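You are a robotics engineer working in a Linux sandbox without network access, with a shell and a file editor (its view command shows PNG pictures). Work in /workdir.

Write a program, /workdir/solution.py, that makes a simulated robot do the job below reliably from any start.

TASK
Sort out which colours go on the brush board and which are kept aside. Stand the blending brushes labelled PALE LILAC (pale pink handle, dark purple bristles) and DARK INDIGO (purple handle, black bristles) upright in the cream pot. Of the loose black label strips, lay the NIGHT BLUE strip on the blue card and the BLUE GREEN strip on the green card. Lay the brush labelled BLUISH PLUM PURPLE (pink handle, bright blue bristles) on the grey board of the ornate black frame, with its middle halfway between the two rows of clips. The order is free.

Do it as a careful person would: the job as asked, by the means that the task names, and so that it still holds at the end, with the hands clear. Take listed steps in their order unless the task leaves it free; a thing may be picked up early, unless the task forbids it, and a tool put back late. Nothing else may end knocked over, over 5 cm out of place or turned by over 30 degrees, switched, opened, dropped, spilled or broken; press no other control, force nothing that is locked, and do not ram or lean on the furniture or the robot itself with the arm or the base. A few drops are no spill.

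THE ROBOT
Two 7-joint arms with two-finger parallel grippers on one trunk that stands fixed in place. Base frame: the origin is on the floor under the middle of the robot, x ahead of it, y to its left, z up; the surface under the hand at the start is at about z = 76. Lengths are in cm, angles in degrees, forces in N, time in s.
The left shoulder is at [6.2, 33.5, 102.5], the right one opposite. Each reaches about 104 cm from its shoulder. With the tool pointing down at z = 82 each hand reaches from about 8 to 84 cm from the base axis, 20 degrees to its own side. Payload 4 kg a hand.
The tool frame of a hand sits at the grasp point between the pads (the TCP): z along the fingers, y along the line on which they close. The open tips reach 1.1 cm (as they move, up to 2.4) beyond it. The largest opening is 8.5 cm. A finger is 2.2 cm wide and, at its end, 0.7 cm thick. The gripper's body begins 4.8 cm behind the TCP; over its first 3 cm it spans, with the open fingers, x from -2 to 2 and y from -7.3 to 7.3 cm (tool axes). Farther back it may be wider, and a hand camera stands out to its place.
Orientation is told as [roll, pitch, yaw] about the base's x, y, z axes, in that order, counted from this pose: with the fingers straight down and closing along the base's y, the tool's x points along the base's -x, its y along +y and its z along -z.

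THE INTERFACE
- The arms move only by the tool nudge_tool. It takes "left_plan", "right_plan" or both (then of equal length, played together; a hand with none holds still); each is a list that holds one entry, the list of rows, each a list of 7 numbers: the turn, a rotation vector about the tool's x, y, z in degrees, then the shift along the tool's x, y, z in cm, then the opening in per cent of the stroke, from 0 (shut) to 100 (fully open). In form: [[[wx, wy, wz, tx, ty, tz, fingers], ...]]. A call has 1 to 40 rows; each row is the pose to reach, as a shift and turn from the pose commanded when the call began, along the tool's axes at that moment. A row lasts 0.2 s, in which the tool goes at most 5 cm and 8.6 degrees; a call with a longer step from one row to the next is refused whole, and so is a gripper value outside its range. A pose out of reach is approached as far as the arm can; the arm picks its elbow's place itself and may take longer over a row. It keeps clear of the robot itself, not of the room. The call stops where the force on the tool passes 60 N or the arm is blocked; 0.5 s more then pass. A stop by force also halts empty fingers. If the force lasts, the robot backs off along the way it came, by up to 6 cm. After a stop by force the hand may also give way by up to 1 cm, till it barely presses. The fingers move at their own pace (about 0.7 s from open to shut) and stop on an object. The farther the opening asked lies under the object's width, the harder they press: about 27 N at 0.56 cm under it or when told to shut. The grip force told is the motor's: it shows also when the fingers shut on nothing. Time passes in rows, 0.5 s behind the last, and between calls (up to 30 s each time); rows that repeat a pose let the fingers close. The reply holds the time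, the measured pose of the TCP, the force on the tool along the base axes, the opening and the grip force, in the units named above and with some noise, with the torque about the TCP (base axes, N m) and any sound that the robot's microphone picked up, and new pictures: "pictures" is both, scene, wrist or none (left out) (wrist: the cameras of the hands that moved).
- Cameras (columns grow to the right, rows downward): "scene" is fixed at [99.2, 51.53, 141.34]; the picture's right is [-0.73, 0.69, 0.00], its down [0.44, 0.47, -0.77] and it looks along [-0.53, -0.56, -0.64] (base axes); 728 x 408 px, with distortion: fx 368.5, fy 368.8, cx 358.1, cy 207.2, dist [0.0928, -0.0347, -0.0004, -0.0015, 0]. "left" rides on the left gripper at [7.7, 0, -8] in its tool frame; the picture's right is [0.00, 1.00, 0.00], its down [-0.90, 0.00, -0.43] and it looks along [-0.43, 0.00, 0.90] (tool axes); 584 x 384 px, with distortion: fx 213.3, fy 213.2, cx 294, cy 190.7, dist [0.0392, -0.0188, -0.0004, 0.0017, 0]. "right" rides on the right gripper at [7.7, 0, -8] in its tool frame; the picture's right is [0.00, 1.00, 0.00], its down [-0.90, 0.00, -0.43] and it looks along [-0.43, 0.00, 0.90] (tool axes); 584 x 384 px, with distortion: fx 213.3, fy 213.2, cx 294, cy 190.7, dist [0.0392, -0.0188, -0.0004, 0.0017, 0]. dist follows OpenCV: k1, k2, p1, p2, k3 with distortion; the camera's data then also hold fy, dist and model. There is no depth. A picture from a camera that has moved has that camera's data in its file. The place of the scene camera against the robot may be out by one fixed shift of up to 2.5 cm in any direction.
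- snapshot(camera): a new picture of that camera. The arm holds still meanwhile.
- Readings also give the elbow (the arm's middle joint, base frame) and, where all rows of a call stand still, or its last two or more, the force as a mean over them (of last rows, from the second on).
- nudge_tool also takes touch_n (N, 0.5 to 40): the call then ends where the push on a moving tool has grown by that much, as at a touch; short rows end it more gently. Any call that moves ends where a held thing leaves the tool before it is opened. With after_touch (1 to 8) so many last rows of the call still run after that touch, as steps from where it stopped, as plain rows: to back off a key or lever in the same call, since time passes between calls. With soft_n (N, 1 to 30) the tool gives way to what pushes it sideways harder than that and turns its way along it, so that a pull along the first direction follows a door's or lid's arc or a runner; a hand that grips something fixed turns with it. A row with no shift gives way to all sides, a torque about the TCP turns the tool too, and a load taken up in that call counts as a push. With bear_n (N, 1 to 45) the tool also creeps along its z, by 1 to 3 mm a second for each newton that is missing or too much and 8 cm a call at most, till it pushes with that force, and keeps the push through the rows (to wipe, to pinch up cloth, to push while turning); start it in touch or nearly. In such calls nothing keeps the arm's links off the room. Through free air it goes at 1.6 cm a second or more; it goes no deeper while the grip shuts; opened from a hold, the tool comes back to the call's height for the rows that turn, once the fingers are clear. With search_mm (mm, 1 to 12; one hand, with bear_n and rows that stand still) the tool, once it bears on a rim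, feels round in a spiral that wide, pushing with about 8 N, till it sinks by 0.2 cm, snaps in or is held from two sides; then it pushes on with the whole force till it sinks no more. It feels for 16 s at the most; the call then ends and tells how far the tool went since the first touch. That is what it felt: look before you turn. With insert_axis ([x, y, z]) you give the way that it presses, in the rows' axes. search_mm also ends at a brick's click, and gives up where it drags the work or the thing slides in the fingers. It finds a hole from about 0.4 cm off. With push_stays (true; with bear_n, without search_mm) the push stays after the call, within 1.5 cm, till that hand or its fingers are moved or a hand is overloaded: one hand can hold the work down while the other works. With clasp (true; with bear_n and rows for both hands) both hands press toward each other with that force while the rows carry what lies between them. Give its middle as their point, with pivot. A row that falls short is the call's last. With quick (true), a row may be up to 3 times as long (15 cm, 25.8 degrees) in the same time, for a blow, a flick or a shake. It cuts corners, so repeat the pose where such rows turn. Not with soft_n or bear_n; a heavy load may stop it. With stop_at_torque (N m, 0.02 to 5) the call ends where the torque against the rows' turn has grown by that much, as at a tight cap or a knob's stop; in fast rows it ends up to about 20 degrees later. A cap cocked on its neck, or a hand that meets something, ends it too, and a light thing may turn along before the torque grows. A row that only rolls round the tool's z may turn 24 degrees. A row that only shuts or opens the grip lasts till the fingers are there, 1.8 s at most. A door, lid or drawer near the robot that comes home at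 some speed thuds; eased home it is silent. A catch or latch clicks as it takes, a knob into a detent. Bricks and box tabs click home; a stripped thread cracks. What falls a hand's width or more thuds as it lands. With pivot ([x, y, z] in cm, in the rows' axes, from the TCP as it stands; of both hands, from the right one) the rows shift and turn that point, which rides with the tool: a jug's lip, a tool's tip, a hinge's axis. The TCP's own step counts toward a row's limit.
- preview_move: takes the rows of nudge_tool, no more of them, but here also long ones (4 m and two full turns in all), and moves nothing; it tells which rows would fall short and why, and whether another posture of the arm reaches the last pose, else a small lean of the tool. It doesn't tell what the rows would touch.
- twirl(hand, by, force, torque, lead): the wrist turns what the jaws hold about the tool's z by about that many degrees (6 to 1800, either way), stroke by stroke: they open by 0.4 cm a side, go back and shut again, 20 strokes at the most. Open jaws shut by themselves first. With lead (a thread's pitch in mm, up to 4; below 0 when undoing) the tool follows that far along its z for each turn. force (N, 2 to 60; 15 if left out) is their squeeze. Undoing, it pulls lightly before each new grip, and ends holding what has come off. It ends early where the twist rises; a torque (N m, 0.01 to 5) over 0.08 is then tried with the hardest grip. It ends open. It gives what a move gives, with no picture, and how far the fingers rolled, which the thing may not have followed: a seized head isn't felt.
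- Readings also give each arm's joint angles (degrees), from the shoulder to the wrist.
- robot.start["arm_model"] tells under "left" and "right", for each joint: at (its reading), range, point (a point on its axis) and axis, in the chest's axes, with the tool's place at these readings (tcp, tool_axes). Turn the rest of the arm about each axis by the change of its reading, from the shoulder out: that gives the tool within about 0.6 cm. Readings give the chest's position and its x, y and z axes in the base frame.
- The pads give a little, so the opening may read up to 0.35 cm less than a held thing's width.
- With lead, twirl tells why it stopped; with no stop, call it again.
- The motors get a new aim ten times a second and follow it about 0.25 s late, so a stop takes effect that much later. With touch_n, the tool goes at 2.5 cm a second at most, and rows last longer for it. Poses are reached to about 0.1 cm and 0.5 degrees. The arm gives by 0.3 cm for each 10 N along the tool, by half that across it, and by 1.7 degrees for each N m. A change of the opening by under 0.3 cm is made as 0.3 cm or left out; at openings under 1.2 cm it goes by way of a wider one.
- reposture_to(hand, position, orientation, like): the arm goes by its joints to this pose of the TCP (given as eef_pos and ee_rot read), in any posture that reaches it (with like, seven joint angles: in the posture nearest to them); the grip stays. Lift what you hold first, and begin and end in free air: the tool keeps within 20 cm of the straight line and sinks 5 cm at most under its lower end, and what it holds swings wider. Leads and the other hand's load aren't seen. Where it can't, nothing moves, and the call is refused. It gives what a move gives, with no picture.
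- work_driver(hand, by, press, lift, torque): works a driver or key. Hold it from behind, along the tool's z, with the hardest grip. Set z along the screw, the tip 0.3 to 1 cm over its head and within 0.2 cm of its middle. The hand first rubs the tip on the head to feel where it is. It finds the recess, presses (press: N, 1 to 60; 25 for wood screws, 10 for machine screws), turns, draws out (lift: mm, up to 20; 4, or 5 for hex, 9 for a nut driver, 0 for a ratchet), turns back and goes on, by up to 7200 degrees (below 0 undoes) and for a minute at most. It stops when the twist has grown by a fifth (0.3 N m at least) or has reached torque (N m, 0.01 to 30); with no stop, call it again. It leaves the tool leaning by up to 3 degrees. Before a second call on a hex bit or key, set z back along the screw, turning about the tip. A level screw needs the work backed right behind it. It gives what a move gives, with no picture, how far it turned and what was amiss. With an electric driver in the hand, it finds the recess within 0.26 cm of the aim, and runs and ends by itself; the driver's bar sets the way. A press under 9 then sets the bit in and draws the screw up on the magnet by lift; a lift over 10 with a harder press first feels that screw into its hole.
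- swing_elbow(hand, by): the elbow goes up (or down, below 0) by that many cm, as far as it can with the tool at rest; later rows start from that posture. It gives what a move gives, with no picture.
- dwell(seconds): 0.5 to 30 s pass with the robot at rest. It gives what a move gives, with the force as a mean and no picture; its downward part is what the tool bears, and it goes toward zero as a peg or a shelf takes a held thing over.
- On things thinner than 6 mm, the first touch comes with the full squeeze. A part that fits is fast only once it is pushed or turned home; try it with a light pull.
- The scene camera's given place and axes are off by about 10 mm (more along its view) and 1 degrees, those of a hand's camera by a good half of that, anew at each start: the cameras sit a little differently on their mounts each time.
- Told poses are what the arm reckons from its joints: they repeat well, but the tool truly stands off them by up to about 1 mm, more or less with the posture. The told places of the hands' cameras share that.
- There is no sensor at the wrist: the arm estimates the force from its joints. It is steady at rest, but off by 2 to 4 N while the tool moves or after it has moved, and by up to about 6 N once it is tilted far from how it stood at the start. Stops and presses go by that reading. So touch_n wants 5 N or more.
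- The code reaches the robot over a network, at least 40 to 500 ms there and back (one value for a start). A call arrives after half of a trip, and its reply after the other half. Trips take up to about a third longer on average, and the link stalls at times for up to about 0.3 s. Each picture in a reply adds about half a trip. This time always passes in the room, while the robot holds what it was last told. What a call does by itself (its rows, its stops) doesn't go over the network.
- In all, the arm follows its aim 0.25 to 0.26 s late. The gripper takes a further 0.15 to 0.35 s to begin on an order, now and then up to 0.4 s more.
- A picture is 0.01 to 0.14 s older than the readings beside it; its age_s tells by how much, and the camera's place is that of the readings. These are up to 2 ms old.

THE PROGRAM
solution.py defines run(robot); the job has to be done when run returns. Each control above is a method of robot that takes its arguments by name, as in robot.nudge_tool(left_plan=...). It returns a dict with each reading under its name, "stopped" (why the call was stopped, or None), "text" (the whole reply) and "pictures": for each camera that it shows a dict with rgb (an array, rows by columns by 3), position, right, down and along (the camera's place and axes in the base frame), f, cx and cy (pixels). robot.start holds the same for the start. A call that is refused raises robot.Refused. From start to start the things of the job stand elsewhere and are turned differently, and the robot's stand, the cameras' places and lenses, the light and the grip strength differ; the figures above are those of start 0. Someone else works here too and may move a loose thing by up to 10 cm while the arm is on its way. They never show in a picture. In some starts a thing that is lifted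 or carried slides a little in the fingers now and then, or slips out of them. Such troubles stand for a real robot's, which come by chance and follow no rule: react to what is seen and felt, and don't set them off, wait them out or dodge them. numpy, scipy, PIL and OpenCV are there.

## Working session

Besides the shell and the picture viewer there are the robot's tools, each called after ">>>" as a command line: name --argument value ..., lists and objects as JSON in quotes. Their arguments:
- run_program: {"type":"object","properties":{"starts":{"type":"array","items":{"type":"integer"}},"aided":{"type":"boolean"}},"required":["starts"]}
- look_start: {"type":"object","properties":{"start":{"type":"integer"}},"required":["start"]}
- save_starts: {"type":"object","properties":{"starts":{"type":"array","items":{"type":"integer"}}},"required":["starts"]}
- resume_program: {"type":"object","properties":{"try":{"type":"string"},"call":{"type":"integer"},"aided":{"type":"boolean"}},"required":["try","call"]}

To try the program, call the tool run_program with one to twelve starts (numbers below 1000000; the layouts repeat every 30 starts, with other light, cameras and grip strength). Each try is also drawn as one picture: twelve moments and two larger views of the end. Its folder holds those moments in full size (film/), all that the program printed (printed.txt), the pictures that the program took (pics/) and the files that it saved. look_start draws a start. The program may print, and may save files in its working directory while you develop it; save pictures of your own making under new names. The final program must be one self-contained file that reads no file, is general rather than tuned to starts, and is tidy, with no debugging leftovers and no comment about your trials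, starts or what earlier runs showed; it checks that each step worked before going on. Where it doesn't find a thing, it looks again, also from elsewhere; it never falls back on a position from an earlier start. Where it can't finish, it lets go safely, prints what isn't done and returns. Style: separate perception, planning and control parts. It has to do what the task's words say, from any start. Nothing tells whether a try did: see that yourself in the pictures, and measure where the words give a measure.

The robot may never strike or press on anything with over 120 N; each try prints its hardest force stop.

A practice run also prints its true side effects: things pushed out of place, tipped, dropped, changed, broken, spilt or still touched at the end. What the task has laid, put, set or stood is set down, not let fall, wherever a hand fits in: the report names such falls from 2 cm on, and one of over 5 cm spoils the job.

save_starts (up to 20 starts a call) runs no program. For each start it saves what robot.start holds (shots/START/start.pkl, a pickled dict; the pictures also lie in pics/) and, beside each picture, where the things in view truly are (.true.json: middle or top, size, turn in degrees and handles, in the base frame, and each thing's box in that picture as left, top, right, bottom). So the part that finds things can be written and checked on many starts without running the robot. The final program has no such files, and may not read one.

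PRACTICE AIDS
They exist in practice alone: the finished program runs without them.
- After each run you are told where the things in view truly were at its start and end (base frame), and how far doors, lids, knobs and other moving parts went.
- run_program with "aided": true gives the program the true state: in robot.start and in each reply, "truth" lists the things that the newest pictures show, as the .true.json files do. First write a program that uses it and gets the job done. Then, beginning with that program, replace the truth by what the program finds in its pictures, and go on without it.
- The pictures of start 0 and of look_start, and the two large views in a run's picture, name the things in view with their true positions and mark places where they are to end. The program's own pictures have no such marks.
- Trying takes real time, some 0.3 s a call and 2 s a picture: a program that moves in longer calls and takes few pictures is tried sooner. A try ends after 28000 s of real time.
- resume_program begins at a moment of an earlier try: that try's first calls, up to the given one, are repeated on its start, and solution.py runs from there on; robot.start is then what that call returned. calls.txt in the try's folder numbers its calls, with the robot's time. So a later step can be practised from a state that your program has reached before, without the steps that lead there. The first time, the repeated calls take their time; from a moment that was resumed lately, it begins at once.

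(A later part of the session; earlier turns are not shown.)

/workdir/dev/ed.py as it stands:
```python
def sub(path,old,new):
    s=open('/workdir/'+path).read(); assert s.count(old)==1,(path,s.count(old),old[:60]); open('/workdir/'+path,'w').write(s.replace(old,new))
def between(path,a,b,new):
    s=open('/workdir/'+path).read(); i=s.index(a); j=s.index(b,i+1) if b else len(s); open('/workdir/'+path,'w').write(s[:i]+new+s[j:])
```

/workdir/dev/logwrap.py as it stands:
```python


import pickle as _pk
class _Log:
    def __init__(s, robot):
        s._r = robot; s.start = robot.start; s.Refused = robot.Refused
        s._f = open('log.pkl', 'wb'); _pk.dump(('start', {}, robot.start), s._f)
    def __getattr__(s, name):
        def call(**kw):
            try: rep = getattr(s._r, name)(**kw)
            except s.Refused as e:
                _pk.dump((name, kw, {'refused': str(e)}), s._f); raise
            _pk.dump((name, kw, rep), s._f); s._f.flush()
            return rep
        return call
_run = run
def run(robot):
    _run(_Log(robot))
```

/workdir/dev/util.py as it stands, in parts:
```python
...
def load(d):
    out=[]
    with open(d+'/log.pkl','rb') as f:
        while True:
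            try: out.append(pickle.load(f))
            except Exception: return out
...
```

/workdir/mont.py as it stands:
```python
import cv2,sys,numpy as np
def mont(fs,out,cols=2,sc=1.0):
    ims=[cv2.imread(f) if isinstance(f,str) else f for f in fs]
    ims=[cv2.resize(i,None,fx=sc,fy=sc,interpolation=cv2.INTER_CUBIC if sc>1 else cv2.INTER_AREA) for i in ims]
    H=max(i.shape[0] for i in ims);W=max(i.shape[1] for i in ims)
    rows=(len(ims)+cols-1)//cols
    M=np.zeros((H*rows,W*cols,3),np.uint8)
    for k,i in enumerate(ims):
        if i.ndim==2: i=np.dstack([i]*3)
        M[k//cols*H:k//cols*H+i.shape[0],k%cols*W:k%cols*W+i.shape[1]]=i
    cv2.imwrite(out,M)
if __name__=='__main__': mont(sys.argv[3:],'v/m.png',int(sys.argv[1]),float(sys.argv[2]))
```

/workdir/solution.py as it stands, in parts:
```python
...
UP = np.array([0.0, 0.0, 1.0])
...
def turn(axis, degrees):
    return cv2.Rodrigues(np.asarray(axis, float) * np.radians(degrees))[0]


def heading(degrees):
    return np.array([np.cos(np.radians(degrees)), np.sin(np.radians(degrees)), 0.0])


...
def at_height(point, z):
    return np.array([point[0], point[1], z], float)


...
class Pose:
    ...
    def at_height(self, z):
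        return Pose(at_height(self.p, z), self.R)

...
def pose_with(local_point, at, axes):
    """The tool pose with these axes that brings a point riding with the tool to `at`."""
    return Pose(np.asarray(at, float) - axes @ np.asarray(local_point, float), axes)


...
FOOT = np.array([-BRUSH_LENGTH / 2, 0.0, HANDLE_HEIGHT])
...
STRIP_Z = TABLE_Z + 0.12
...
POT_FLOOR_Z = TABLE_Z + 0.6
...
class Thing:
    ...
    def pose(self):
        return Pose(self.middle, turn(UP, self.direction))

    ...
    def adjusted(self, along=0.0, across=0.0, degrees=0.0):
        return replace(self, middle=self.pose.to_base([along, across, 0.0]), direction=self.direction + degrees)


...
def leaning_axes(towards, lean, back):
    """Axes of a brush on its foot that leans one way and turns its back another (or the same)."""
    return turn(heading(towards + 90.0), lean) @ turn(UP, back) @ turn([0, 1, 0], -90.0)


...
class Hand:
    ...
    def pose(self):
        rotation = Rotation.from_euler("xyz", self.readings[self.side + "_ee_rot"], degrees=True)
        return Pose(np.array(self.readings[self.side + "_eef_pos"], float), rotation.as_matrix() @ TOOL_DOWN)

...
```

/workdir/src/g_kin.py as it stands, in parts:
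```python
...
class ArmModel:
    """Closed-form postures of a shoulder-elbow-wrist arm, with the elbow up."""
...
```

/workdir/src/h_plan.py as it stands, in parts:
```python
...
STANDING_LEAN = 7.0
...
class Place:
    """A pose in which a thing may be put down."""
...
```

```bash
cd /workdir && python3 - <<'E'
exec(open('dev/util.py').read())
L=load('runs/013_start0')
print(L[248][2]['truth'][:3])
for i in range(248,262):
    print(i,L[i][0],[(t.get('name') or t.get('what'),{k:v for k,v in t.items() if 'mid' in k or 'axes' in k or 'tilt' in k}) for t in L[i][2].get('truth',[])][:3])
E
```

```text
[{'name': 'blending brush', 'centre': [37.1, 18.3, 97.4], 'size': [14.9, 2.5, 2.4], 'yaw': 0.0, 'tilt': 10, 'foot_top_z': [95.0, 99.9]}, {'name': 'brush pot', 'centre': [40.9, 18.0, 81.0], 'size': [9.0, 8.8, 10.0], 'yaw': 133.0, 'tilt': 0, 'foot_top_z': [76.0, 86.0]}, {'name': 'blending brush', 'centre': [43.3, 17.3, 83.9], 'size': [14.9, 2.6, 2.4], 'yaw': -17.0, 'tilt': 74, 'foot_top_z': [76.4, 91.4]}]
248 snapshot [('blending brush', {'tilt': 10}), ('brush pot', {'tilt': 0}), ('blending brush', {'tilt': 74})]
249 preview_move [('blending brush', {'tilt': 10}), ('brush pot', {'tilt': 0}), ('blending brush', {'tilt': 74})]
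250 nudge_tool [('blending brush', {'tilt': 83}), ('brush pot', {'tilt': 0}), ('blending brush', {'tilt': 74})]
251 nudge_tool [('blending brush', {'tilt': 83}), ('brush pot', {'tilt': 0}), ('blending brush', {'tilt': 74})]
252 nudge_tool [('blending brush', {'tilt': 83}), ('brush pot', {'tilt': 0}), ('blending brush', {'tilt': 74})]
253 nudge_tool [('blending brush', {'tilt': 82}), ('brush pot', {'tilt': 0}), ('blending brush', {'tilt': 74})]
254 snapshot [('blending brush', {'tilt': 82}), ('brush pot', {'tilt': 0}), ('blending brush', {'tilt': 74})]
255 nudge_tool [('blending brush', {'tilt': 56}), ('brush pot', {'tilt': 0}), ('blending brush', {'tilt': 74})]
256 nudge_tool [('blending brush', {'tilt': 56}), ('brush pot', {'tilt': 0}), ('blending brush', {'tilt': 74})]
257 nudge_tool [('blending brush', {'tilt': 56}), ('brush pot', {'tilt': 0}), ('blending brush', {'tilt': 74})]
258 preview_move [('blending brush', {'tilt': 56}), ('brush pot', {'tilt': 0}), ('blending brush', {'tilt': 74})]
259 nudge_tool [('blending brush', {'tilt': 56}), ('brush pot', {'tilt': 0}), ('blending brush', {'tilt': 74})]
260 nudge_tool [('blending brush', {'tilt': 56}), ('brush pot', {'tilt': 0}), ('blending brush', {'tilt': 74})]
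261 snapshot [('blending brush', {'tilt': 56}), ('brush pot', {'tilt': 0}), ('blending brush', {'tilt': 74})]
```

```bash
cd /workdir && cat > dev/tr.py <<'E'
import pickle,sys,numpy as np
L=[]
with open(sys.argv[1]+'/log.pkl','rb') as f:
    while True:
        try: L.append(pickle.load(f))
        except Exception: break
last=None
for i,(n,kw,r) in list(enumerate(L)):
    T=r.get('truth')
    if T is None or n!='nudge_tool': continue
    s='left' if 'left_plan' in kw else 'right'
    x=[(t['centre'],t['yaw'],t['tilt'],t['foot_top_z']) for t in T if t['name']=='blending brush' and t['tilt']>40 and t['centre'][2]<90]
    if x and x!=last: print(i,r[s+'_eef_pos'],r[s+'_wrist_force'],r[s+'_gripper_width'],x,[t['centre'][:2] for t in T if t['name']=='brush pot']); last=x
E
python3 dev/tr.py runs/013_start0
```

```text
202 [41.65, 17.84, 87.49] [2.2, -1.7, 3.1] 0.71 [([42.9, 17.5, 85.1], -15.0, 84, [77.5, 92.6])] [[40.9, 18.0]]
203 [41.7, 17.88, 86.49] [3.9, -2.7, 0.9] 0.71 [([42.9, 17.6, 84.1], -14.0, 83, [76.5, 91.6])] [[40.9, 18.0]]
205 [41.67, 17.83, 86.49] [3.0, -1.8, 0.3] 1.4 [([43.3, 17.3, 83.9], -17.0, 74, [76.4, 91.4])] [[40.9, 18.0]]
252 [40.19, 18.95, 87.57] [-0.2, -0.5, -1.5] 0.71 [([41.1, 19.9, 85.2], 76.0, 83, [77.6, 92.8]), ([43.3, 17.3, 83.9], -17.0, 74, [76.4, 91.4])] [[40.9, 18.0]]
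253 [40.24, 18.95, 86.4] [-0.6, -1.9, -1.9] 0.71 [([41.1, 19.8, 84.0], 74.0, 82, [76.5, 91.6]), ([43.3, 17.3, 83.9], -17.0, 74, [76.4, 91.4])] [[40.9, 18.0]]
255 [40.25, 18.93, 86.41] [-0.4, -1.8, -2.2] 1.4 [([40.9, 19.0, 83.1], 79.0, 56, [76.2, 90.0]), ([43.3, 17.3, 83.9], -16.0, 74, [76.4, 91.4])] [[40.9, 18.0]]
```

```bash
cd /workdir && cat dev/mock.py | head -70; python3 - <<'E'
exec(open('dev/util.py').read())
import json
for n in (3,19,20,21,25):
    st=pickle.load(open(f'shots/{n}/start.pkl','rb'))
    T=[t for f in glob.glob(f'shots/{n}/pics/*scene*.true.json') for t in (lambda j:j if isinstance(j,list) else j['things'])(json.load(open(f))) if t['name']=='blank card']
    m=ArmModel(st,'right'); print(n,m.shoulder,m.upper,m.fore,m.hand,m.limits[3],T[1])
    c=np.array(T[1]['centre'])
    for z in (0,5): print(np.linalg.norm(c+[0,0,1.5+z+m.hand]-m.shoulder), np.sqrt(m.upper**2+m.fore**2+2*m.upper*m.fore*np.cos(np.radians(142))))
E
```

```text
"""Kinematic stand-in for the robot with a crude renderer: checks the job's logic offline."""
exec(open('/workdir/dev/util.py').read())
import json
cv2.setNumThreads(1)
def truth_of(n):
    th={}
    for c in ['scene','left','right']:
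        for t in json.load(open(f'/workdir/shots/{n}/pics/000_{c}.true.json'))['things']: th[(t['name'],tuple(t.get('centre',t.get('top'))))]=t
    return list(th.values())
class Mock:
    class Refused(Exception): pass
    def __init__(s,n):
        s.start=pickle.load(open(f'/workdir/shots/{n}/start.pkl','rb')); s.rd=dict(s.start); s.t=0; s.notes=[]; s.snaps=0
        s.m={k:ArmModel(s.start,k) for k in('left','right')}
        for m in s.m.values(): m.limits=m.limits+[-2.9,2.9]; m.STRETCH_RESERVE=.05; m.limits[5,0]=-5
        s.P={k:Hand(s,s.rd,k).pose for k in s.m}; s.held=None
        T=truth_of(n); g=lambda n:[t for t in T if t['name']==n]
        off=np.array([t for t in g('blending brush') if t['yaw']==9][0]['centre'])-[62.5,-2.9,77.2]
        cards=sorted(g('blank card'),key=lambda t:t['centre'][1])
        B=lambda x,y,a:Thing(np.array([x,y,76.])+off,a,(BRUSH_LENGTH,2.6),1); S=lambda x,y,a,L:Thing(np.array([x,y,STRIP_Z])+off,a,(L,.9),1)
        s.W={'PALE LILAC':B(62.5,-2.9,9),'DARK INDIGO':B(62.2,-17.9,4),'BLUISH PLUM PURPLE':B(62.6,-12.3,1),'b1':B(63.7,-6,-5),'b2':B(62.8,-9.4,-1),'b3':B(62.9,-15.3,5),'b4':B(64.4,-20.3,7),
          'NIGHT BLUE':S(65.8,-33.6,-106,6.55),'BLUE GREEN':S(61.2,-30.6,-63,7.45),'s1':S(49.2,-28.7,78,7.3),'s2':S(52.4,-30.2,97,7),'s3':S(55.2,-29.1,81,7),'s4':S(51,-15,104,7.5),
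          'green card':Thing(np.array(cards[0]['centre']),cards[0]['yaw']+90,(14.8,10.5)),'blue card':Thing(np.array(cards[1]['centre']),cards[1]['yaw']+90,(14.8,10.5)),
          'cream pot':Thing(at_height(g('brush pot')[0]['centre'],86),0,(8.9,8.9)),
          'grey board':Board(np.array([75,19,77.5])+off,0,(31,25),1,Thing(np.array([78,19,76.9])+off,90,(25,15))),
          'frame':Thing(np.array([76,19,77.])+off,0,(52,38)),'tray':Thing(np.array([54.5,-45,77.])+off,90,(11,7.5)),'printer':Thing(np.array([73,-51,77.])+off,0,(14,13))}
        s.stand={}
    def reply(s,txt=''):
        r={'stopped':None,'text':txt}
        for k,P in s.P.items():
            r[k+'_eef_pos']=P.p; r[k+'_ee_rot']=Rotation.from_matrix(P.R@TOOL_DOWN).as_euler('xyz',degrees=True)
            p=s.m[k].posture(P)
            if p: r[k+'_joint angles']=p.joints
            r[k+'_gripper_width']=s.rd[k+'_gripper_width']
        return r
    def rows(s,kw):
        k='left' if 'left_plan' in kw else 'right'; rows=kw[k+'_plan'][0]; assert 1<=len(rows)<=40
        return k,[s.P[k]@Pose(np.array(r[3:6]),Rotation.from_rotvec(r[:3],degrees=True).as_matrix()) for r in rows],rows[-1][6]*.085
    def ok(s,k,ps):
        return all(s.m[k].posture(p) for p in ps)
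    def preview_move(s,**kw):
        k,ps,_=s.rows(kw); return {'text':'' if s.ok(k,ps) else 'fall short'}
    def nudge_tool(s,**kw):
        k,ps,w=s.rows(kw); s.t+=.2*len(ps)+.9
        for a,b in zip([s.P[k]]+ps,ps): d,an=a.gap_to(b); assert d<=5 and an<=8.6,(d,an)
        if not s.ok(k,ps): s.notes.append('short'); return s.reply('out of reach')
        pot=s.W['cream pot']; body=hand_points(w)
        for p in ps:
            q=p.to_base(body); r=np.linalg.norm(q[:,:2]-pot.middle[:2],axis=1)
            if ((r>4.1)&(r<4.45)&(q[:,2]<86)).any(): s.notes.append('pot hit')
            if q[:,2].min()<75: s.notes.append('table hit')
        s.P[k]=ps[-1]; w0=s.rd[k+'_gripper_width']; tips=s.P[k].to_base([0,0,tip_reach(w)])
        if s.held and w>w0+.2:
            n,G=s.held; P=s.P[k]@G; s.held=None
            if P.R[2,0]>.7: s.stand[n]=P; del s.W[n]
            else: s.W[n]=replace(s.W[n],middle=at_height(P.p,s.W[n].middle[2]),direction=bearing(P.R[:,0]))
            s.notes.append(f'{k[0]}:{n[:4]}>{P.p[0]:.0f},{P.p[1]:.0f}/t{np.degrees(np.arccos(-s.P[k].R[2,2]*.99999)):.0f}'+(f'/az{bearing(P.R[:,0]):.0f}' if n in s.stand else ''))
        elif not s.held and w<w0 and tips[2]<77.5:
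            for n,t in s.W.items():
                if t.size[1]<3 and t.depth_of(tips)>0: s.held=(n,s.P[k].inverse()@t.pose)
        s.rd[k+'_gripper_width']=max(w,.7) if s.held else w
        return s.reply()
    def reposture_to(s,hand,position,orientation,like):
        s.notes.append('REPOSTURE'); s.t+=10
        s.P[hand]=Pose(np.array(position),Rotation.from_euler('xyz',orientation,degrees=True).as_matrix()@TOOL_DOWN); return s.reply()
    def snapshot(s,camera):
        c=s.P[camera]@CAM; s.t+=1; s.snaps+=1
        return {'pictures':{camera:dict(s.start['pictures'][camera],position=c.p,right=c.R[:,0],down=c.R[:,1],along=c.R[:,2])}}
def vis(v,n):
    t=R.W.get(n)
3 [  6.   -32.99 102.45] 42.07562818367106 31.426789627417747 30.950006871276926 [  2. 145.] {'name': 'blank card', 'centre': [29.1, -29.9, 76.0], 'size': [10.5, 14.8, 0.0], 'yaw': 140.0, 'tilt': 0, 'foot_top_z': [76.0, 76.0], 'box': [355, 128, 392, 155]}
24.065705525817652 25.961997913958008
25.771267938697534 25.961997913958008
19 [  6.   -33.   102.48] 42.07886523793974 31.43423781630696 30.950082250946906 [  2. 145.] {'name': 'blank card', 'centre': [30.3, -30.0, 76.0], 'size': [10.5, 14.8, 0.0], 'yaw': 12.0, 'tilt': 0, 'foot_top_z': [76.0, 76.0], 'box': [377, 123, 435, 157]}
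25.20182299126536 25.96366070348156
26.829698183031063 25.96366070348156
20 [  5.99 -33.02 102.49] 42.075046928132835 31.43458296497063 30.950046743282613 [  2. 145.] {'name': 'blank card', 'centre': [27.2, -33.5, 76.0], 'size': [10.5, 14.8, 0.0], 'yaw': 99.0, 'tilt': 0, 'foot_top_z': [76.0, 76.0], 'box': [139, 240, 226, 309]}
22.0367115782304 25.96109254849184
23.879219514358923 25.96109254849184
21 [  6.   -33.   102.47] 42.07886345642352 31.430986856268447 30.950044481839925 [  2. 145.] {'name': 'blank card', 'centre': [28.0, -35.6, 76.0], 'size': [10.5, 14.8, 0.0], 'yaw': -133.0, 'tilt': 0, 'foot_top_z': [76.0, 76.0], 'box': [332, 91, 384, 124]}
22.946043929287335 25.96387562882359
24.72491409132059 25.96387562882359
25 [  6.   -32.99 102.49] 42.07810581632363 31.43602511547057 30.95002759722172 [  2. 145.] {'name': 'blank card', 'centre': [27.8, -26.1, 76.0], 'size': [10.5, 14.8, 0.0], 'yaw': 50.0, 'tilt': 0, 'foot_top_z': [76.0, 76.0], 'box': [220, 237, 288, 311]}
23.626976720681903 25.963035848543875
25.35417726789536 25.963035848543875
```

```bash
cd /workdir && python3 - <<'E'
exec(open('dev/ed.py').read())
between('src/h_plan.py','def card_places','def resting_places','''def rolled(pose, degrees):
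    """The pose of a lying thing rolled about its length, and lifted by what that lowers its side."""
    return Pose(pose.p + 1.3 * abs(np.sin(np.radians(degrees))) * UP, pose.R @ turn([1, 0, 0], degrees))


def card_places(card):
    """Near the card's middle, rolled a little where the reach wants it."""
    return [Place(rolled(card.adjusted(along, 0.0, degrees).pose.at_height(STRIP_Z), roll),
                  4.0 * abs(along) + 4.0 * abs(np.sin(np.radians(degrees))) + 1.5 * abs(roll))
            for roll in (0, -9, 9) for along in (0.0, -2.0, 2.0) for degrees in range(0, 360, 30)]


def lane_places(lane):
    """Along the rows of clips, rolled a little where the reach wants it."""
    return [Place(rolled(lane.adjusted(degrees=degrees).pose, roll), 0.8 * abs(roll))
            for degrees in (0, 180) for roll in range(-24, 25, 4)]


def pot_places(pot):
    """On the pot's floor, leaning slightly towards the wall beyond the fingers.

    The neck is all but on the rim, since a brush that falls against it kicks its foot away.
    """
    places = []
    for towards, aside in itertools.product(range(0, 360, 15), (0, -12, 12, -22, 22)):
        axes = leaning_axes(towards, STANDING_LEAN, towards + aside)
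        foot = at_height(pot.middle, POT_FLOOR_Z) + (2.25 - 0.018 * abs(aside)) * heading(towards)
        places.append(Place(pose_with(FOOT, foot, axes), 0.2 * abs(aside), in_pot=True))
    return places


''')
E
export OMP_NUM_THREADS=1; (python3 dev/mock.py 3 19 20 > v/a.txt 2>&1 & python3 dev/mock.py 21 25 8 > v/b.txt 2>&1; wait); cat v/a.txt v/b.txt | cut -c1-330; cat src/*.py dev/logwrap.py > solution.py
```

```text
3 t=454 snaps=53 cpu=79 l:BLUI>78,24/t11 r:NIGH>35,-5/t0 r:BLUE>29,-30/t9 r:DARK>34,10/t0 r:DARK>35,24/t53/az-15 l:PALE>38,10/t0 pot hit r:PALE>31,28/t54/az90 
19 t=436 snaps=53 cpu=78 l:BLUI>78,24/t11 r:NIGH>31,-7/t0 r:BLUE>30,-30/t9 r:DARK>42,6/t0 r:DARK>42,37/t53/az15 l:PALE>42,6/t0 pot hit l:PALE>38,39/t54/az105 
20 t=432 snaps=53 cpu=36 l:BLUI>78,24/t11 r:NIGH>39,-6/t0 r:BLUE>27,-34/t9 r:DARK>38,22/t0 r:DARK>31,12/t53/az-15 l:PALE>42,26/t0 pot hit l:PALE>27,17/t54/az90 
21 t=475 snaps=53 cpu=79 l:BLUI>78,24/t11 r:NIGH>30,-6/t0 r:BLUE>28,-36/t9 r:DARK>42,6/t0 r:DARK>35,36/t53/az15 l:PALE>42,6/t0 pot hit r:PALE>31,38/t54/az105 
25 t=443 snaps=53 cpu=76 l:BLUI>78,19/t16 r:NIGH>36,-7/t0 r:BLUE>28,-26/t9 r:DARK>42,-26/t0 r:DARK>39,3/t53/az-30 r:PALE>38,22/t0 pot hit l:PALE>38,8/t54/az60 
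8 t=434 snaps=53 cpu=38 l:BLUI>78,29/t8 r:NIGH>33,-1/t0 r:BLUE>36,-30/t0 r:DARK>46,-2/t0 r:DARK>29,16/t53/az150 l:PALE>46,10/t7 pot hit l:PALE>30,12/t54/az-120 
```

>>> run_program --starts '[20,8,11,25]' --aided true

```text
start 20: the program ran to its end; ended at 564 s after 276 calls; force stops 0; side effects: none; picture: runs/014_start20/film.png
truly, at the start (base frame, cm): blending brush middle [62.5, 2.1, 77.2], turned 9.0 degrees; brush pot middle [27.1, 13.4, 81.0], turned 25.0 degrees; blending brush middle [62.2, -12.9, 77.2], turned 4.0 degrees; label strip middle [65.8, -28.6, 76.1], its own corners [[66.3, -25.3, 76.3], [64.5, -31.6, 76.3], [65.3, -31.9, 76.3], [67.1, -25.6, 76.3]], 100% lying open; blank card middle [39.2, -5.9, 76.0], turned 0.0 degrees; label strip middle [61.2, -25.6, 76.1], its own corners [[59.1, -22.5, 76.1], [62.5, -29.2, 76.1], [63.3, -28.7, 76.1], [59.9, -22.1, 76.1]], 100% lying open; blank card middle [27.2, -33.5, 76.0], turned 99.0 degrees; blending brush middle [62.6, -7.3, 77.2], turned 1.0 degrees; board middle top [79.5, 24.0, 76.9], turned -90.0 degrees; label strip middle [49.2, -23.7, 76.0], its own corners [[49.5, -20.0, 76.1], [48.0, -27.2, 76.1], [48.9, -27.4, 76.1], [50.4, -20.2, 76.1]], 100% lying open; label strip middle [52.4, -25.2, 76.1], its own corners [[51.5, -21.8, 76.2], [52.4, -28.7, 76.2], [53.3, -28.6, 76.2], [52.4, -21.7, 76.2]], 100% lying open; label strip middle [55.2, -24.1, 76.1], its own corners [[55.3, -20.6, 76.2], [54.2, -27.5, 76.3], [55.1, -27.6, 76.3], [56.2, -20.7, 76.2]], 100% lying open; loose clip tongue middle [55.7, -36.7, 77.1], turned to -0.0 degrees (shut 0.0, open 28.0); loose clip tongue middle [53.0, -39.8, 77.1], turned to -0.0 degrees (shut 0.0, open 28.0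); adhesive clip middle [55.7, -36.8, 76.5], turned -78.0 degrees; adhesive clip middle [53.1, -39.8, 76.5], turned -10.0 degrees
truly, at the end (base frame, cm): blending brush middle [26.3, 15.2, 82.9], turned 90.0 degrees; brush pot middle [27.1, 13.4, 81.0], turned 26.0 degrees; blending brush middle [29.8, 12.9, 84.0], turned -10.0 degrees; label strip middle [39.3, -5.9, 76.2], its own corners [[38.8, -2.6, 76.3], [38.8, -9.1, 76.3], [39.7, -9.1, 76.3], [39.7, -2.6, 76.3]], 100% lying open; blank card middle [39.2, -5.9, 76.0], turned 0.0 degrees; label strip middle [27.0, -33.4, 76.1], its own corners [[28.0, -29.8, 76.2], [25.1, -36.7, 76.2], [25.9, -37.0, 76.2], [28.8, -30.1, 76.2]], 100% lying open; blank card middle [27.2, -33.5, 76.0], turned 99.0 degrees; blending brush middle [78.2, 24.2, 78.1], turned 90.0 degrees; board middle top [79.5, 24.0, 76.9], turned -90.0 degrees; blank card middle [60.0, 71.5, 76.0], turned -86.0 degrees
truly, parts that move: loose clip tongue turns from 0 (shut) to 28 (open) degrees: -0 at the start, -0 to -0 on the way, -0 at the end; loose clip tongue turns from 0 (shut) to 28 (open) degrees: -0 at the start, -0 to -0 on the way, -0 at the end; sixth lower clip tongue turns from 0 (shut) to 28 (open) degrees: -0 at the start, -0 to -0 on the way, -0 at the end; third lower clip tongue turns from 0 (shut) to 28 (open) degrees: -0 at the start, -0 to -0 on the way, -0 at the end; fourth lower clip tongue turns from 0 (shut) to 28 (open) degrees: -0 at the start, -0 to -0 on the way, -0 at the end; fifth lower clip tongue turns from 0 (shut) to 28 (open) degrees: -0 at the start, -0 to -0 on the way, -0 at the end; second lower clip tongue turns from 0 (shut) to 28 (open) degrees: -0 at the start, -0 to -0 on the way, -0 at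 the end; first upper clip tongue turns from 0 (shut) to 28 (open) degrees: -0 at the start, -0 to -0 on the way, -0 at the end
done: BLUISH PLUM PURPLE to the grey board
done: NIGHT BLUE to the blue card
done: BLUE GREEN to the green card
done: DARK INDIGO to the cream pot
done: PALE LILAC to the cream pot

start 8: the program ran to its end; ended at 534 s after 305 calls; force stops 0; side effects: none; picture: runs/014_start8/film.png
truly, at the start (base frame, cm): blending brush middle [62.5, 7.1, 77.2], turned 9.0 degrees; brush pot middle [32.1, 14.6, 81.0], turned -46.0 degrees; blending brush middle [62.2, -7.9, 77.2], turned 4.0 degrees; label strip middle [65.8, -23.6, 76.1], its own corners [[66.3, -20.3, 76.3], [64.5, -26.6, 76.3], [65.3, -26.9, 76.3], [67.1, -20.6, 76.3]], 100% lying open; blank card middle [33.0, -1.0, 76.0], turned -68.0 degrees; label strip middle [61.2, -20.6, 76.1], its own corners [[59.1, -17.5, 76.1], [62.5, -24.2, 76.1], [63.3, -23.7, 76.1], [59.9, -17.1, 76.1]], 100% lying open; blank card middle [35.7, -29.9, 76.0], turned -97.0 degrees; blending brush middle [62.6, -2.3, 77.2], turned 1.0 degrees; board middle top [79.5, 29.0, 76.9], turned -90.0 degrees; label strip middle [49.2, -18.7, 76.0], its own corners [[49.5, -15.0, 76.1], [48.0, -22.2, 76.1], [48.9, -22.4, 76.1], [50.4, -15.2, 76.1]], 100% lying open; label strip middle [52.4, -20.2, 76.1], its own corners [[51.5, -16.8, 76.2], [52.4, -23.7, 76.2], [53.3, -23.6, 76.2], [52.4, -16.7, 76.2]], 100% lying open; label strip middle [55.2, -19.1, 76.1], its own corners [[55.3, -15.6, 76.2], [54.2, -22.5, 76.3], [55.1, -22.6, 76.3], [56.2, -15.7, 76.2]], 100% lying open; loose clip tongue middle [55.7, -31.7, 77.1], turned to -0.0 degrees (shut 0.0, open 28.0); loose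 clip tongue middle [53.0, -34.8, 77.1], turned to -0.0 degrees (shut 0.0, open 28.0); adhesive clip middle [55.7, -31.8, 76.5], turned -78.0 degrees; adhesive clip middle [53.1, -34.8, 76.5], turned -10.0 degrees
truly, at the end (base frame, cm): blending brush middle [41.0, 13.9, 84.0], turned -16.0 degrees; brush pot middle [38.3, 14.5, 81.0], turned -47.0 degrees; blending brush middle [45.9, 13.9, 77.2], turned -56.0 degrees; label strip middle [33.0, -1.1, 76.2], its own corners [[36.0, 0.4, 76.3], [29.8, -1.8, 76.3], [30.1, -2.7, 76.3], [36.3, -0.4, 76.3]], 100% lying open; blank card middle [33.0, -1.0, 76.0], turned -68.0 degrees; label strip middle [35.8, -30.1, 76.1], its own corners [[32.1, -30.2, 76.2], [39.5, -30.9, 76.2], [39.6, -30.0, 76.2], [32.1, -29.3, 76.2]], 100% lying open; blank card middle [35.7, -29.9, 76.0], turned -97.0 degrees; blending brush middle [77.9, 28.9, 78.1], turned 90.0 degrees; board middle top [79.5, 29.0, 76.9], turned -90.0 degrees
truly, parts that move: loose clip tongue turns from 0 (shut) to 28 (open) degrees: -0 at the start, -0 to -0 on the way, -0 at the end; loose clip tongue turns from 0 (shut) to 28 (open) degrees: -0 at the start, -0 to -0 on the way, -0 at the end; loose clip tongue turns from 0 (shut) to 28 (open) degrees: -0 at the start, -0 to -0 on the way, -0 at the end; fifth lower clip tongue turns from 0 (shut) to 28 (open) degrees: -0 at the start, -0 to -0 on the way, -0 at the end; fourth lower clip tongue turns from 0 (shut) to 28 (open) degrees: -0 at the start, -0 to -0 on the way, -0 at the end; third lower clip tongue turns from 0 (shut) to 28 (open) degrees: -0 at the start, -0 to -0 on the way, -0 at the end; second lower clip tongue turns from 0 (shut) to 28 (open) degrees: -0 at the start, -0 to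 -0 on the way, -0 at the end; sixth lower clip tongue turns from 0 (shut) to 28 (open) degrees: -0 at the start, -0 to -0 on the way, -0 at the end
DARK INDIGO: no arm can take DARK INDIGO where it has to go
DARK INDIGO: no bare spot from which DARK INDIGO could go on
DARK INDIGO: no bare spot from which DARK INDIGO could go on
DARK INDIGO: no bare spot from which DARK INDIGO could go on
PALE LILAC: the right arm does not reach a pose
done: BLUISH PLUM PURPLE to the grey board
done: NIGHT BLUE to the blue card
done: BLUE GREEN to the green card
done: DARK INDIGO to the cream pot
done: PALE LILAC to the cream pot

start 11: the program ran to its end; ended at 1864 s after 973 calls; force stops 0; side effects: none; picture: runs/014_start11/film.png
truly, at the start (base frame, cm): blending brush middle [67.5, 2.1, 77.2], turned 9.0 degrees; brush pot middle [31.4, 25.2, 81.0], turned 91.0 degrees; blending brush middle [67.2, -12.9, 77.2], turned 4.0 degrees; label strip middle [70.8, -28.6, 76.1], its own corners [[71.3, -25.3, 76.3], [69.5, -31.6, 76.3], [70.3, -31.9, 76.3], [72.1, -25.6, 76.3]], 100% lying open; blank card middle [32.7, -10.9, 76.0], turned 4.0 degrees; label strip middle [66.2, -25.6, 76.1], its own corners [[64.1, -22.5, 76.1], [67.5, -29.1, 76.1], [68.3, -28.7, 76.1], [64.9, -22.1, 76.1]], 100% lying open; blank card middle [43.3, -39.7, 76.0], turned 94.0 degrees; blending brush middle [67.6, -7.3, 77.2], turned 1.0 degrees; board middle top [84.5, 24.0, 76.9], turned -90.0 degrees; label strip middle [54.2, -23.7, 76.0], its own corners [[54.5, -20.0, 76.1], [53.0, -27.2, 76.1], [53.9, -27.4, 76.1], [55.4, -20.2, 76.1]], 100% lying open; label strip middle [57.4, -25.2, 76.1], its own corners [[56.5, -21.8, 76.2], [57.4, -28.7, 76.2], [58.3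, -28.6, 76.2], [57.4, -21.7, 76.2]], 100% lying open; label strip middle [56.0, -10.0, 76.0], its own corners [[54.7, -6.5, 76.1], [56.5, -13.7, 76.1], [57.3, -13.5, 76.1], [55.5, -6.3, 76.1]], 100% lying open; label strip middle [60.2, -24.1, 76.1], its own corners [[60.3, -20.6, 76.2], [59.2, -27.5, 76.3], [60.1, -27.6, 76.3], [61.2, -20.7, 76.2]], 100% lying open; loose clip tongue middle [60.7, -36.7, 77.1], turned to -0.0 degrees (shut 0.0, open 28.0); loose clip tongue middle [58.0, -39.8, 77.1], turned to -0.0 degrees (shut 0.0, open 28.0); adhesive clip middle [60.7, -36.8, 76.5], turned -78.0 degrees
truly, at the end (base frame, cm): blending brush middle [31.3, 28.2, 84.0], turned 91.0 degrees; brush pot middle [31.4, 25.4, 81.0], turned 93.0 degrees; blending brush middle [42.0, 30.1, 77.2], turned -57.0 degrees; label strip middle [32.6, -11.0, 76.2], its own corners [[31.9, -7.8, 76.3], [32.4, -14.3, 76.3], [33.3, -14.3, 76.3], [32.8, -7.7, 76.3]], 100% lying open; blank card middle [32.7, -10.9, 76.0], turned 4.0 degrees; label strip middle [43.4, -39.1, 76.1], its own corners [[39.6, -39.3, 76.1], [47.0, -38.0, 76.1], [47.2, -38.9, 76.1], [39.8, -40.2, 76.1]], 100% lying open; blank card middle [43.3, -39.7, 76.0], turned 94.0 degrees; blending brush middle [82.8, 24.1, 78.1], turned 90.0 degrees; board middle top [84.5, 24.0, 76.9], turned -90.0 degrees
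truly, parts that move: loose clip tongue turns from 0 (shut) to 28 (open) degrees: -0 at the start, -0 to -0 on the way, -0 at the end; loose clip tongue turns from 0 (shut) to 28 (open) degrees: -0 at the start, -0 to -0 on the way, -0 at the end; loose clip tongue turns from 0 (shut) to 28 (open) degrees: -0 at the start, -0 to -0 on the way, -0 at the end; fifth lower clip tongue turns from 0 (shut) to 28 (open) degrees: -0 at the start, -0 to -0 on the way, -0 at the end; sixth lower clip tongue turns from 0 (shut) to 28 (open) degrees: -0 at the start, -0 to -0 on the way, -0 at the end; third lower clip tongue turns from 0 (shut) to 28 (open) degrees: -0 at the start, -0 to -0 on the way, -0 at the end; fourth lower clip tongue turns from 0 (shut) to 28 (open) degrees: -0 at the start, -0 to -0 on the way, -0 at the end; second lower clip tongue turns from 0 (shut) to 28 (open) degrees: -0 at the start, -0 to -0 on the way, -0 at the end
BLUE GREEN: BLUE GREEN slipped out on the way
BLUE GREEN: no arm can take BLUE GREEN where it has to go
BLUE GREEN: stopped in row 4 (left hand): the held thing left the tool; the commanded pose is now the measured one
BLUE GREEN: the hand did not get over BLUE GREEN
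DARK INDIGO: the right arm refused a move: it found no way there; nothing moved
DARK INDIGO: the right arm refused a move: it found no way there; nothing moved
DARK INDIGO: the hand did not get over DARK INDIGO
DARK INDIGO: the hand did not get over DARK INDIGO
BLUE GREEN: BLUE GREEN slipped out on the way
BLUE GREEN: no arm can take BLUE GREEN where it has to go
BLUE GREEN: stopped in row 4 (left hand): the held thing left the tool; the commanded pose is now the measured one
BLUE GREEN: BLUE GREEN did not come up with the hand
DARK INDIGO: no bare spot from which DARK INDIGO could go on
DARK INDIGO: no bare spot from which DARK INDIGO could go on
DARK INDIGO: no bare spot from which DARK INDIGO could go on
DARK INDIGO: no bare spot from which DARK INDIGO could go on
BLUE GREEN: BLUE GREEN slipped out on the way
BLUE GREEN: no arm can take BLUE GREEN where it has to go
BLUE GREEN: BLUE GREEN slipped out on the way
BLUE GREEN: no arm can take BLUE GREEN where it has to go
DARK INDIGO: no bare spot from which DARK INDIGO could go on
DARK INDIGO: no bare spot from which DARK INDIGO could go on
DARK INDIGO: no bare spot from which DARK INDIGO could go on
DARK INDIGO: no bare spot from which DARK INDIGO could go on
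done: BLUISH PLUM PURPLE to the grey board
done: NIGHT BLUE to the blue card
NOT DONE: BLUE GREEN to the green card
NOT DONE: DARK INDIGO to the cream pot
NOT DONE: PALE LILAC to the cream pot

start 25: the program ran to its end; ended at 663 s after 340 calls; force stops 0; side effects: none; picture: runs/014_start25/film.png
truly, at the start (base frame, cm): blending brush middle [62.5, -2.9, 77.2], turned 9.0 degrees; brush pot middle [36.0, 5.2, 81.0], turned 126.0 degrees; blending brush middle [62.2, -17.9, 77.2], turned 4.0 degrees; label strip middle [65.8, -33.6, 76.1], its own corners [[66.3, -30.3, 76.3], [64.5, -36.6, 76.3], [65.3, -36.9, 76.3], [67.1, -30.6, 76.3]], 100% lying open; blank card middle [36.0, -7.0, 76.0], turned -90.0 degrees; label strip middle [61.2, -30.6, 76.1], its own corners [[59.1, -27.5, 76.1], [62.5, -34.1, 76.1], [63.3, -33.7, 76.1], [59.9, -27.1, 76.1]], 100% lying open; blank card middle [27.8, -26.1, 76.0], turned 50.0 degrees; blending brush middle [62.6, -12.3, 77.2], turned 1.0 degrees; board middle top [79.5, 19.0, 76.9], turned -90.0 degrees; label strip middle [49.2, -28.7, 76.0], its own corners [[49.5, -25.0, 76.1], [48.0, -32.2, 76.1], [48.9, -32.4, 76.1], [50.4, -25.2, 76.1]], 100% lying open; label strip middle [51.0, -15.0, 76.0], its own corners [[49.7, -11.5, 76.1], [51.5, -18.7, 76.1], [52.3, -18.5, 76.1], [50.5, -11.3, 76.1]], 100% lying open; label strip middle [52.4, -30.2, 76.1], its own corners [[51.5, -26.8, 76.2], [52.4, -33.7, 76.2], [53.3, -33.6, 76.2], [52.4, -26.7, 76.2]], 100% lying open; label strip middle [55.2, -29.1, 76.1], its own corners [[55.3, -25.6, 76.2], [54.2, -32.5, 76.3], [55.1, -32.6, 76.3], [56.2, -25.7, 76.2]], 100% lying open; loose clip tongue middle [55.7, -41.7, 77.1], turned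 to -0.0 degrees (shut 0.0, open 28.0); loose clip tongue middle [53.0, -44.8, 77.1], turned to -0.0 degrees (shut 0.0, open 28.0); adhesive clip middle [55.7, -41.8, 76.5], turned -78.0 degrees
truly, at the end (base frame, cm): blending brush middle [35.8, 3.9, 83.1], turned -93.0 degrees; brush pot middle [36.0, 5.2, 81.0], turned 126.0 degrees; blending brush middle [35.8, 5.6, 82.9], turned 155.0 degrees; label strip middle [36.0, -1.3, 76.1], its own corners [[33.3, 0.6, 76.2], [38.2, -3.8, 76.4], [38.8, -3.1, 76.4], [33.9, 1.3, 76.2]], 100% lying open; blank card middle [36.0, -7.0, 76.0], turned -90.0 degrees; label strip middle [27.7, -26.2, 76.1], its own corners [[24.6, -24.1, 76.2], [30.3, -28.9, 76.2], [30.9, -28.2, 76.2], [25.1, -23.4, 76.2]], 100% lying open; blank card middle [27.8, -26.1, 76.0], turned 50.0 degrees; blending brush middle [77.6, 18.8, 78.1], turned -90.0 degrees; board middle top [79.5, 19.0, 76.9], turned -90.0 degrees; blank card middle [60.0, 66.5, 76.0], turned -86.0 degrees; loose clip tongue middle [53.0, -44.8, 77.1], turned to -0.0 degrees (shut 0.0, open 28.0); adhesive clip middle [53.1, -44.8, 76.5], turned -10.0 degrees
truly, parts that move: loose clip tongue turns from 0 (shut) to 28 (open) degrees: -0 at the start, -0 to -0 on the way, -0 at the end; loose clip tongue turns from 0 (shut) to 28 (open) degrees: -0 at the start, -0 to -0 on the way, -0 at the end; loose clip tongue turns from 0 (shut) to 28 (open) degrees: -0 at the start, -0 to -0 on the way, -0 at the end; fourth lower clip tongue turns from 0 (shut) to 28 (open) degrees: -0 at the start, -0 to -0 on the way, -0 at the end; fifth lower clip tongue turns from 0 (shut) to 28 (open) degrees: -0 at the start, -0 to -0 on the way, -0 at the end; sixth lower clip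 tongue turns from 0 (shut) to 28 (open) degrees: -0 at the start, -0 to -0 on the way, -0 at the end; second lower clip tongue turns from 0 (shut) to 28 (open) degrees: -0 at the start, -0 to -0 on the way, -0 at the end; third lower clip tongue turns from 0 (shut) to 28 (open) degrees: -0 at the start, -0 to -0 on the way, -0 at the end
NIGHT BLUE: NIGHT BLUE slipped out on the way
NIGHT BLUE: no arm can take NIGHT BLUE where it has to go
NIGHT BLUE: no bare spot from which NIGHT BLUE could go on
NIGHT BLUE: no bare spot from which NIGHT BLUE could go on
NIGHT BLUE: no bare spot from which NIGHT BLUE could go on
NIGHT BLUE: no bare spot from which NIGHT BLUE could go on
NIGHT BLUE: no bare spot from which NIGHT BLUE could go on
NIGHT BLUE: no bare spot from which NIGHT BLUE could go on
NIGHT BLUE: no bare spot from which NIGHT BLUE could go on
NIGHT BLUE: no bare spot from which NIGHT BLUE could go on
NIGHT BLUE: no bare spot from which NIGHT BLUE could go on
NIGHT BLUE: no bare spot from which NIGHT BLUE could go on
done: BLUISH PLUM PURPLE to the grey board
NOT DONE: NIGHT BLUE to the blue card
done: BLUE GREEN to the green card
done: DARK INDIGO to the cream pot
done: PALE LILAC to the cream pot
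```

```bash
cd /workdir; cat > dev/hist.py <<'E'
"""Print when each task thing moves in an aided log."""
import pickle,sys,numpy as np
L=[]
with open(sys.argv[1]+'/log.pkl','rb') as f:
    while True:
        try: L.append(pickle.load(f))
        except Exception: break
kind=sys.argv[2]; a=int(sys.argv[3]) if len(sys.argv)>3 else 0; b=int(sys.argv[4]) if len(sys.argv)>4 else 9999
seen=[]
for i,(n,kw,r) in enumerate(L[:b]):
    if n not in('nudge_tool','start','reposture_to') or 'refused' in r: continue
    s='left' if 'left_plan' in kw or kw.get('hand')=='left' else 'right'
    for t in r.get('truth',[]):
        if kind in t['name'] and 'centre' in t:
            c=np.array(t['centre'])
            if all(np.linalg.norm(c-o)>.25 for o in seen):
                seen.append(c)
                if i>=a: print(i,s[0],r['time'],r[s+'_eef_pos'],r[s+'_gripper_width'],'|',t['centre'],t.get('yaw'),t.get('tilt'),t.get('size'))
E
python3 dev/hist.py runs/014_start25 strip 40 200; python3 dev/lg.py runs/014_start25 85 125 | cut -c1-170
```

```text
112 r 226.8 [65.88, -33.57, 77.8] 6.23 | [65.8, -33.6, 77.0] None None None
113 r 228.7 [65.77, -33.68, 81.86] 6.23 | [65.7, -33.7, 81.1] None None None
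117 r 231.7 [65.75, -33.66, 100.67] 6.23 | [65.7, -33.7, 99.9] None None None
118 r 247.5 [35.97, -7.15, 100.69] 6.23 | [36.0, -7.1, 98.5] None None None
120 r 249.9 [35.93, -7.11, 81.76] 6.23 | [36.0, -6.9, 79.6] None None None
125 r 254.1 [36.74, -2.47, 94.78] 6.23 | [36.7, -2.6, 92.6] None None None
126 r 256.1 [36.74, -2.46, 94.78] 8.51 | [36.0, -1.3, 76.1] None None None
153 r 302.2 [61.3, -30.72, 77.55] 7.13 | [61.3, -30.7, 76.9] None None None
154 r 304.1 [61.21, -30.64, 81.44] 7.13 | [61.2, -30.6, 80.8] None None None
157 r 308.6 [27.85, -25.98, 81.66] 7.13 | [27.8, -26.0, 81.0] None None None
160 r 310.4 [27.82, -26.01, 79.14] 7.13 | [27.8, -26.1, 78.5] None None None
162 r 313.3 [27.88, -25.97, 77.94] 7.13 | [27.8, -26.0, 77.3] None None None
163 r 315.2 [27.9, -25.97, 77.94] 8.51 | [27.7, -26.2, 76.1] None None None
85 snap right
86 preview every row is in reach
87 nudge r 171.6 [56.68, -33.0, 81.11] [  0 -10  80] F -0.2 w 8.51 [ -19   44  -22   93    7   44 -101] 
88 snap right
89 preview every row is in reach
90 nudge r 177.1 [44.35, -30.36, 81.03] [  0 -10 180] F -0.9 w 8.51 [-25  45 -44 106  35  55 -36] 
91 snap right
92 preview every row is in reach
93 nudge r 184.0 [79.55, -9.22, 80.72] [  0 -10  40] F 0.6 w 8.51 [  15   77  -12   16    7   78 -158] 
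94 snap right
95 preview every row is in reach
96 nudge r 189.6 [38.36, -3.05, 94.77] [ 0 10 60] F 0.7 w 8.51 [  40   30   -7   86    6   74 -168] 
97 snap right
98 preview every row is in reach
99 nudge r 195.4 [68.43, -29.02, 82.84] [ 0 10 60] F -0.8 w 8.51 [   6   59   -3   50   11   77 -131] 
100 snap right
101 preview right hand would fall short: row 24, 25, 26, 27, 28, 29, 30, 31, 32, 33, 34, 35 (row 24: joint 7 at its end (1 is at the shoulder); short by 0.1 cm and 92.0 d
102 preview every row is in reach
103 nudge r 199.4 [68.42, -29.05, 100.22] [ 0 10 60] F -0.8 w 8.51 [   7   55   -1   27    9  104 -126] 
104 repos r 215.0 [65.76, -33.64, 100.11] [  0   0 -16] F -0.4 w 8.51 [-15  47 -39  51  27  89 150] 
105 preview every row is in reach
106 nudge r 217.1 [65.74, -33.6, 82.8] [  0   0 -16] F 1.4 w 8.51 [-17  56 -35  68  32  66 145] 
107 snap right
108 nudge r 220.0 [65.74, -33.6, 82.89] [  0   0 -16] F 1.3 w 7.52 [-17  56 -35  68  32  66 145] 
109 nudge r 221.1 [65.74, -33.62, 79.92] [  0   0 -16] F 0.8 w 7.52 [-17  58 -34  70  33  62 144] 
110 nudge r 222.6 [65.72, -33.63, 77.96] [  0   0 -16] F 0.8 w 7.52 [-16  59 -34  70  34  60 144] 
111 nudge r 225.3 [65.79, -33.61, 77.41] [  0   0 -16] F 2.3 w 7.52 [-16  60 -34  70  34  60 143] stopped in row 10 (right hand): TOUCH
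112 nudge r 226.8 [65.88, -33.57, 77.8] [  0   0 -16] F 3.6 w 6.23 [-16  59 -34  70  34  60 144] 
113 nudge r 228.7 [65.77, -33.68, 81.86] [  0   0 -16] F -1.2 w 6.23 [-17  56 -35  69  32  64 144] 
114 snap right
115 preview right hand would fall short: row 24, 25, 26, 27, 28, 29, 30, 31, 32 (row 24: joint 6, 7 at its end (1 is at the shoulder); short by 0.4 cm and 77.0 degrees; a
116 preview every row is in reach
117 nudge r 231.7 [65.75, -33.66, 100.67] [  0   0 -16] F -0.5 w 6.23 [-15  47 -38  50  27  90 150] 
118 repos r 247.5 [35.97, -7.15, 100.69] [ 0  0 60] F 0.3 w 6.23 [  73   16   42   99  -11   69 -148] 
119 preview every row is in reach
120 nudge r 249.9 [35.93, -7.11, 81.76] [ 0  0 60] F 0.0 w 6.23 [  63   33   32  115  -27   39 -134] 
121 snap right
122 snap right
123 snap right
124 preview every row is in reach
```

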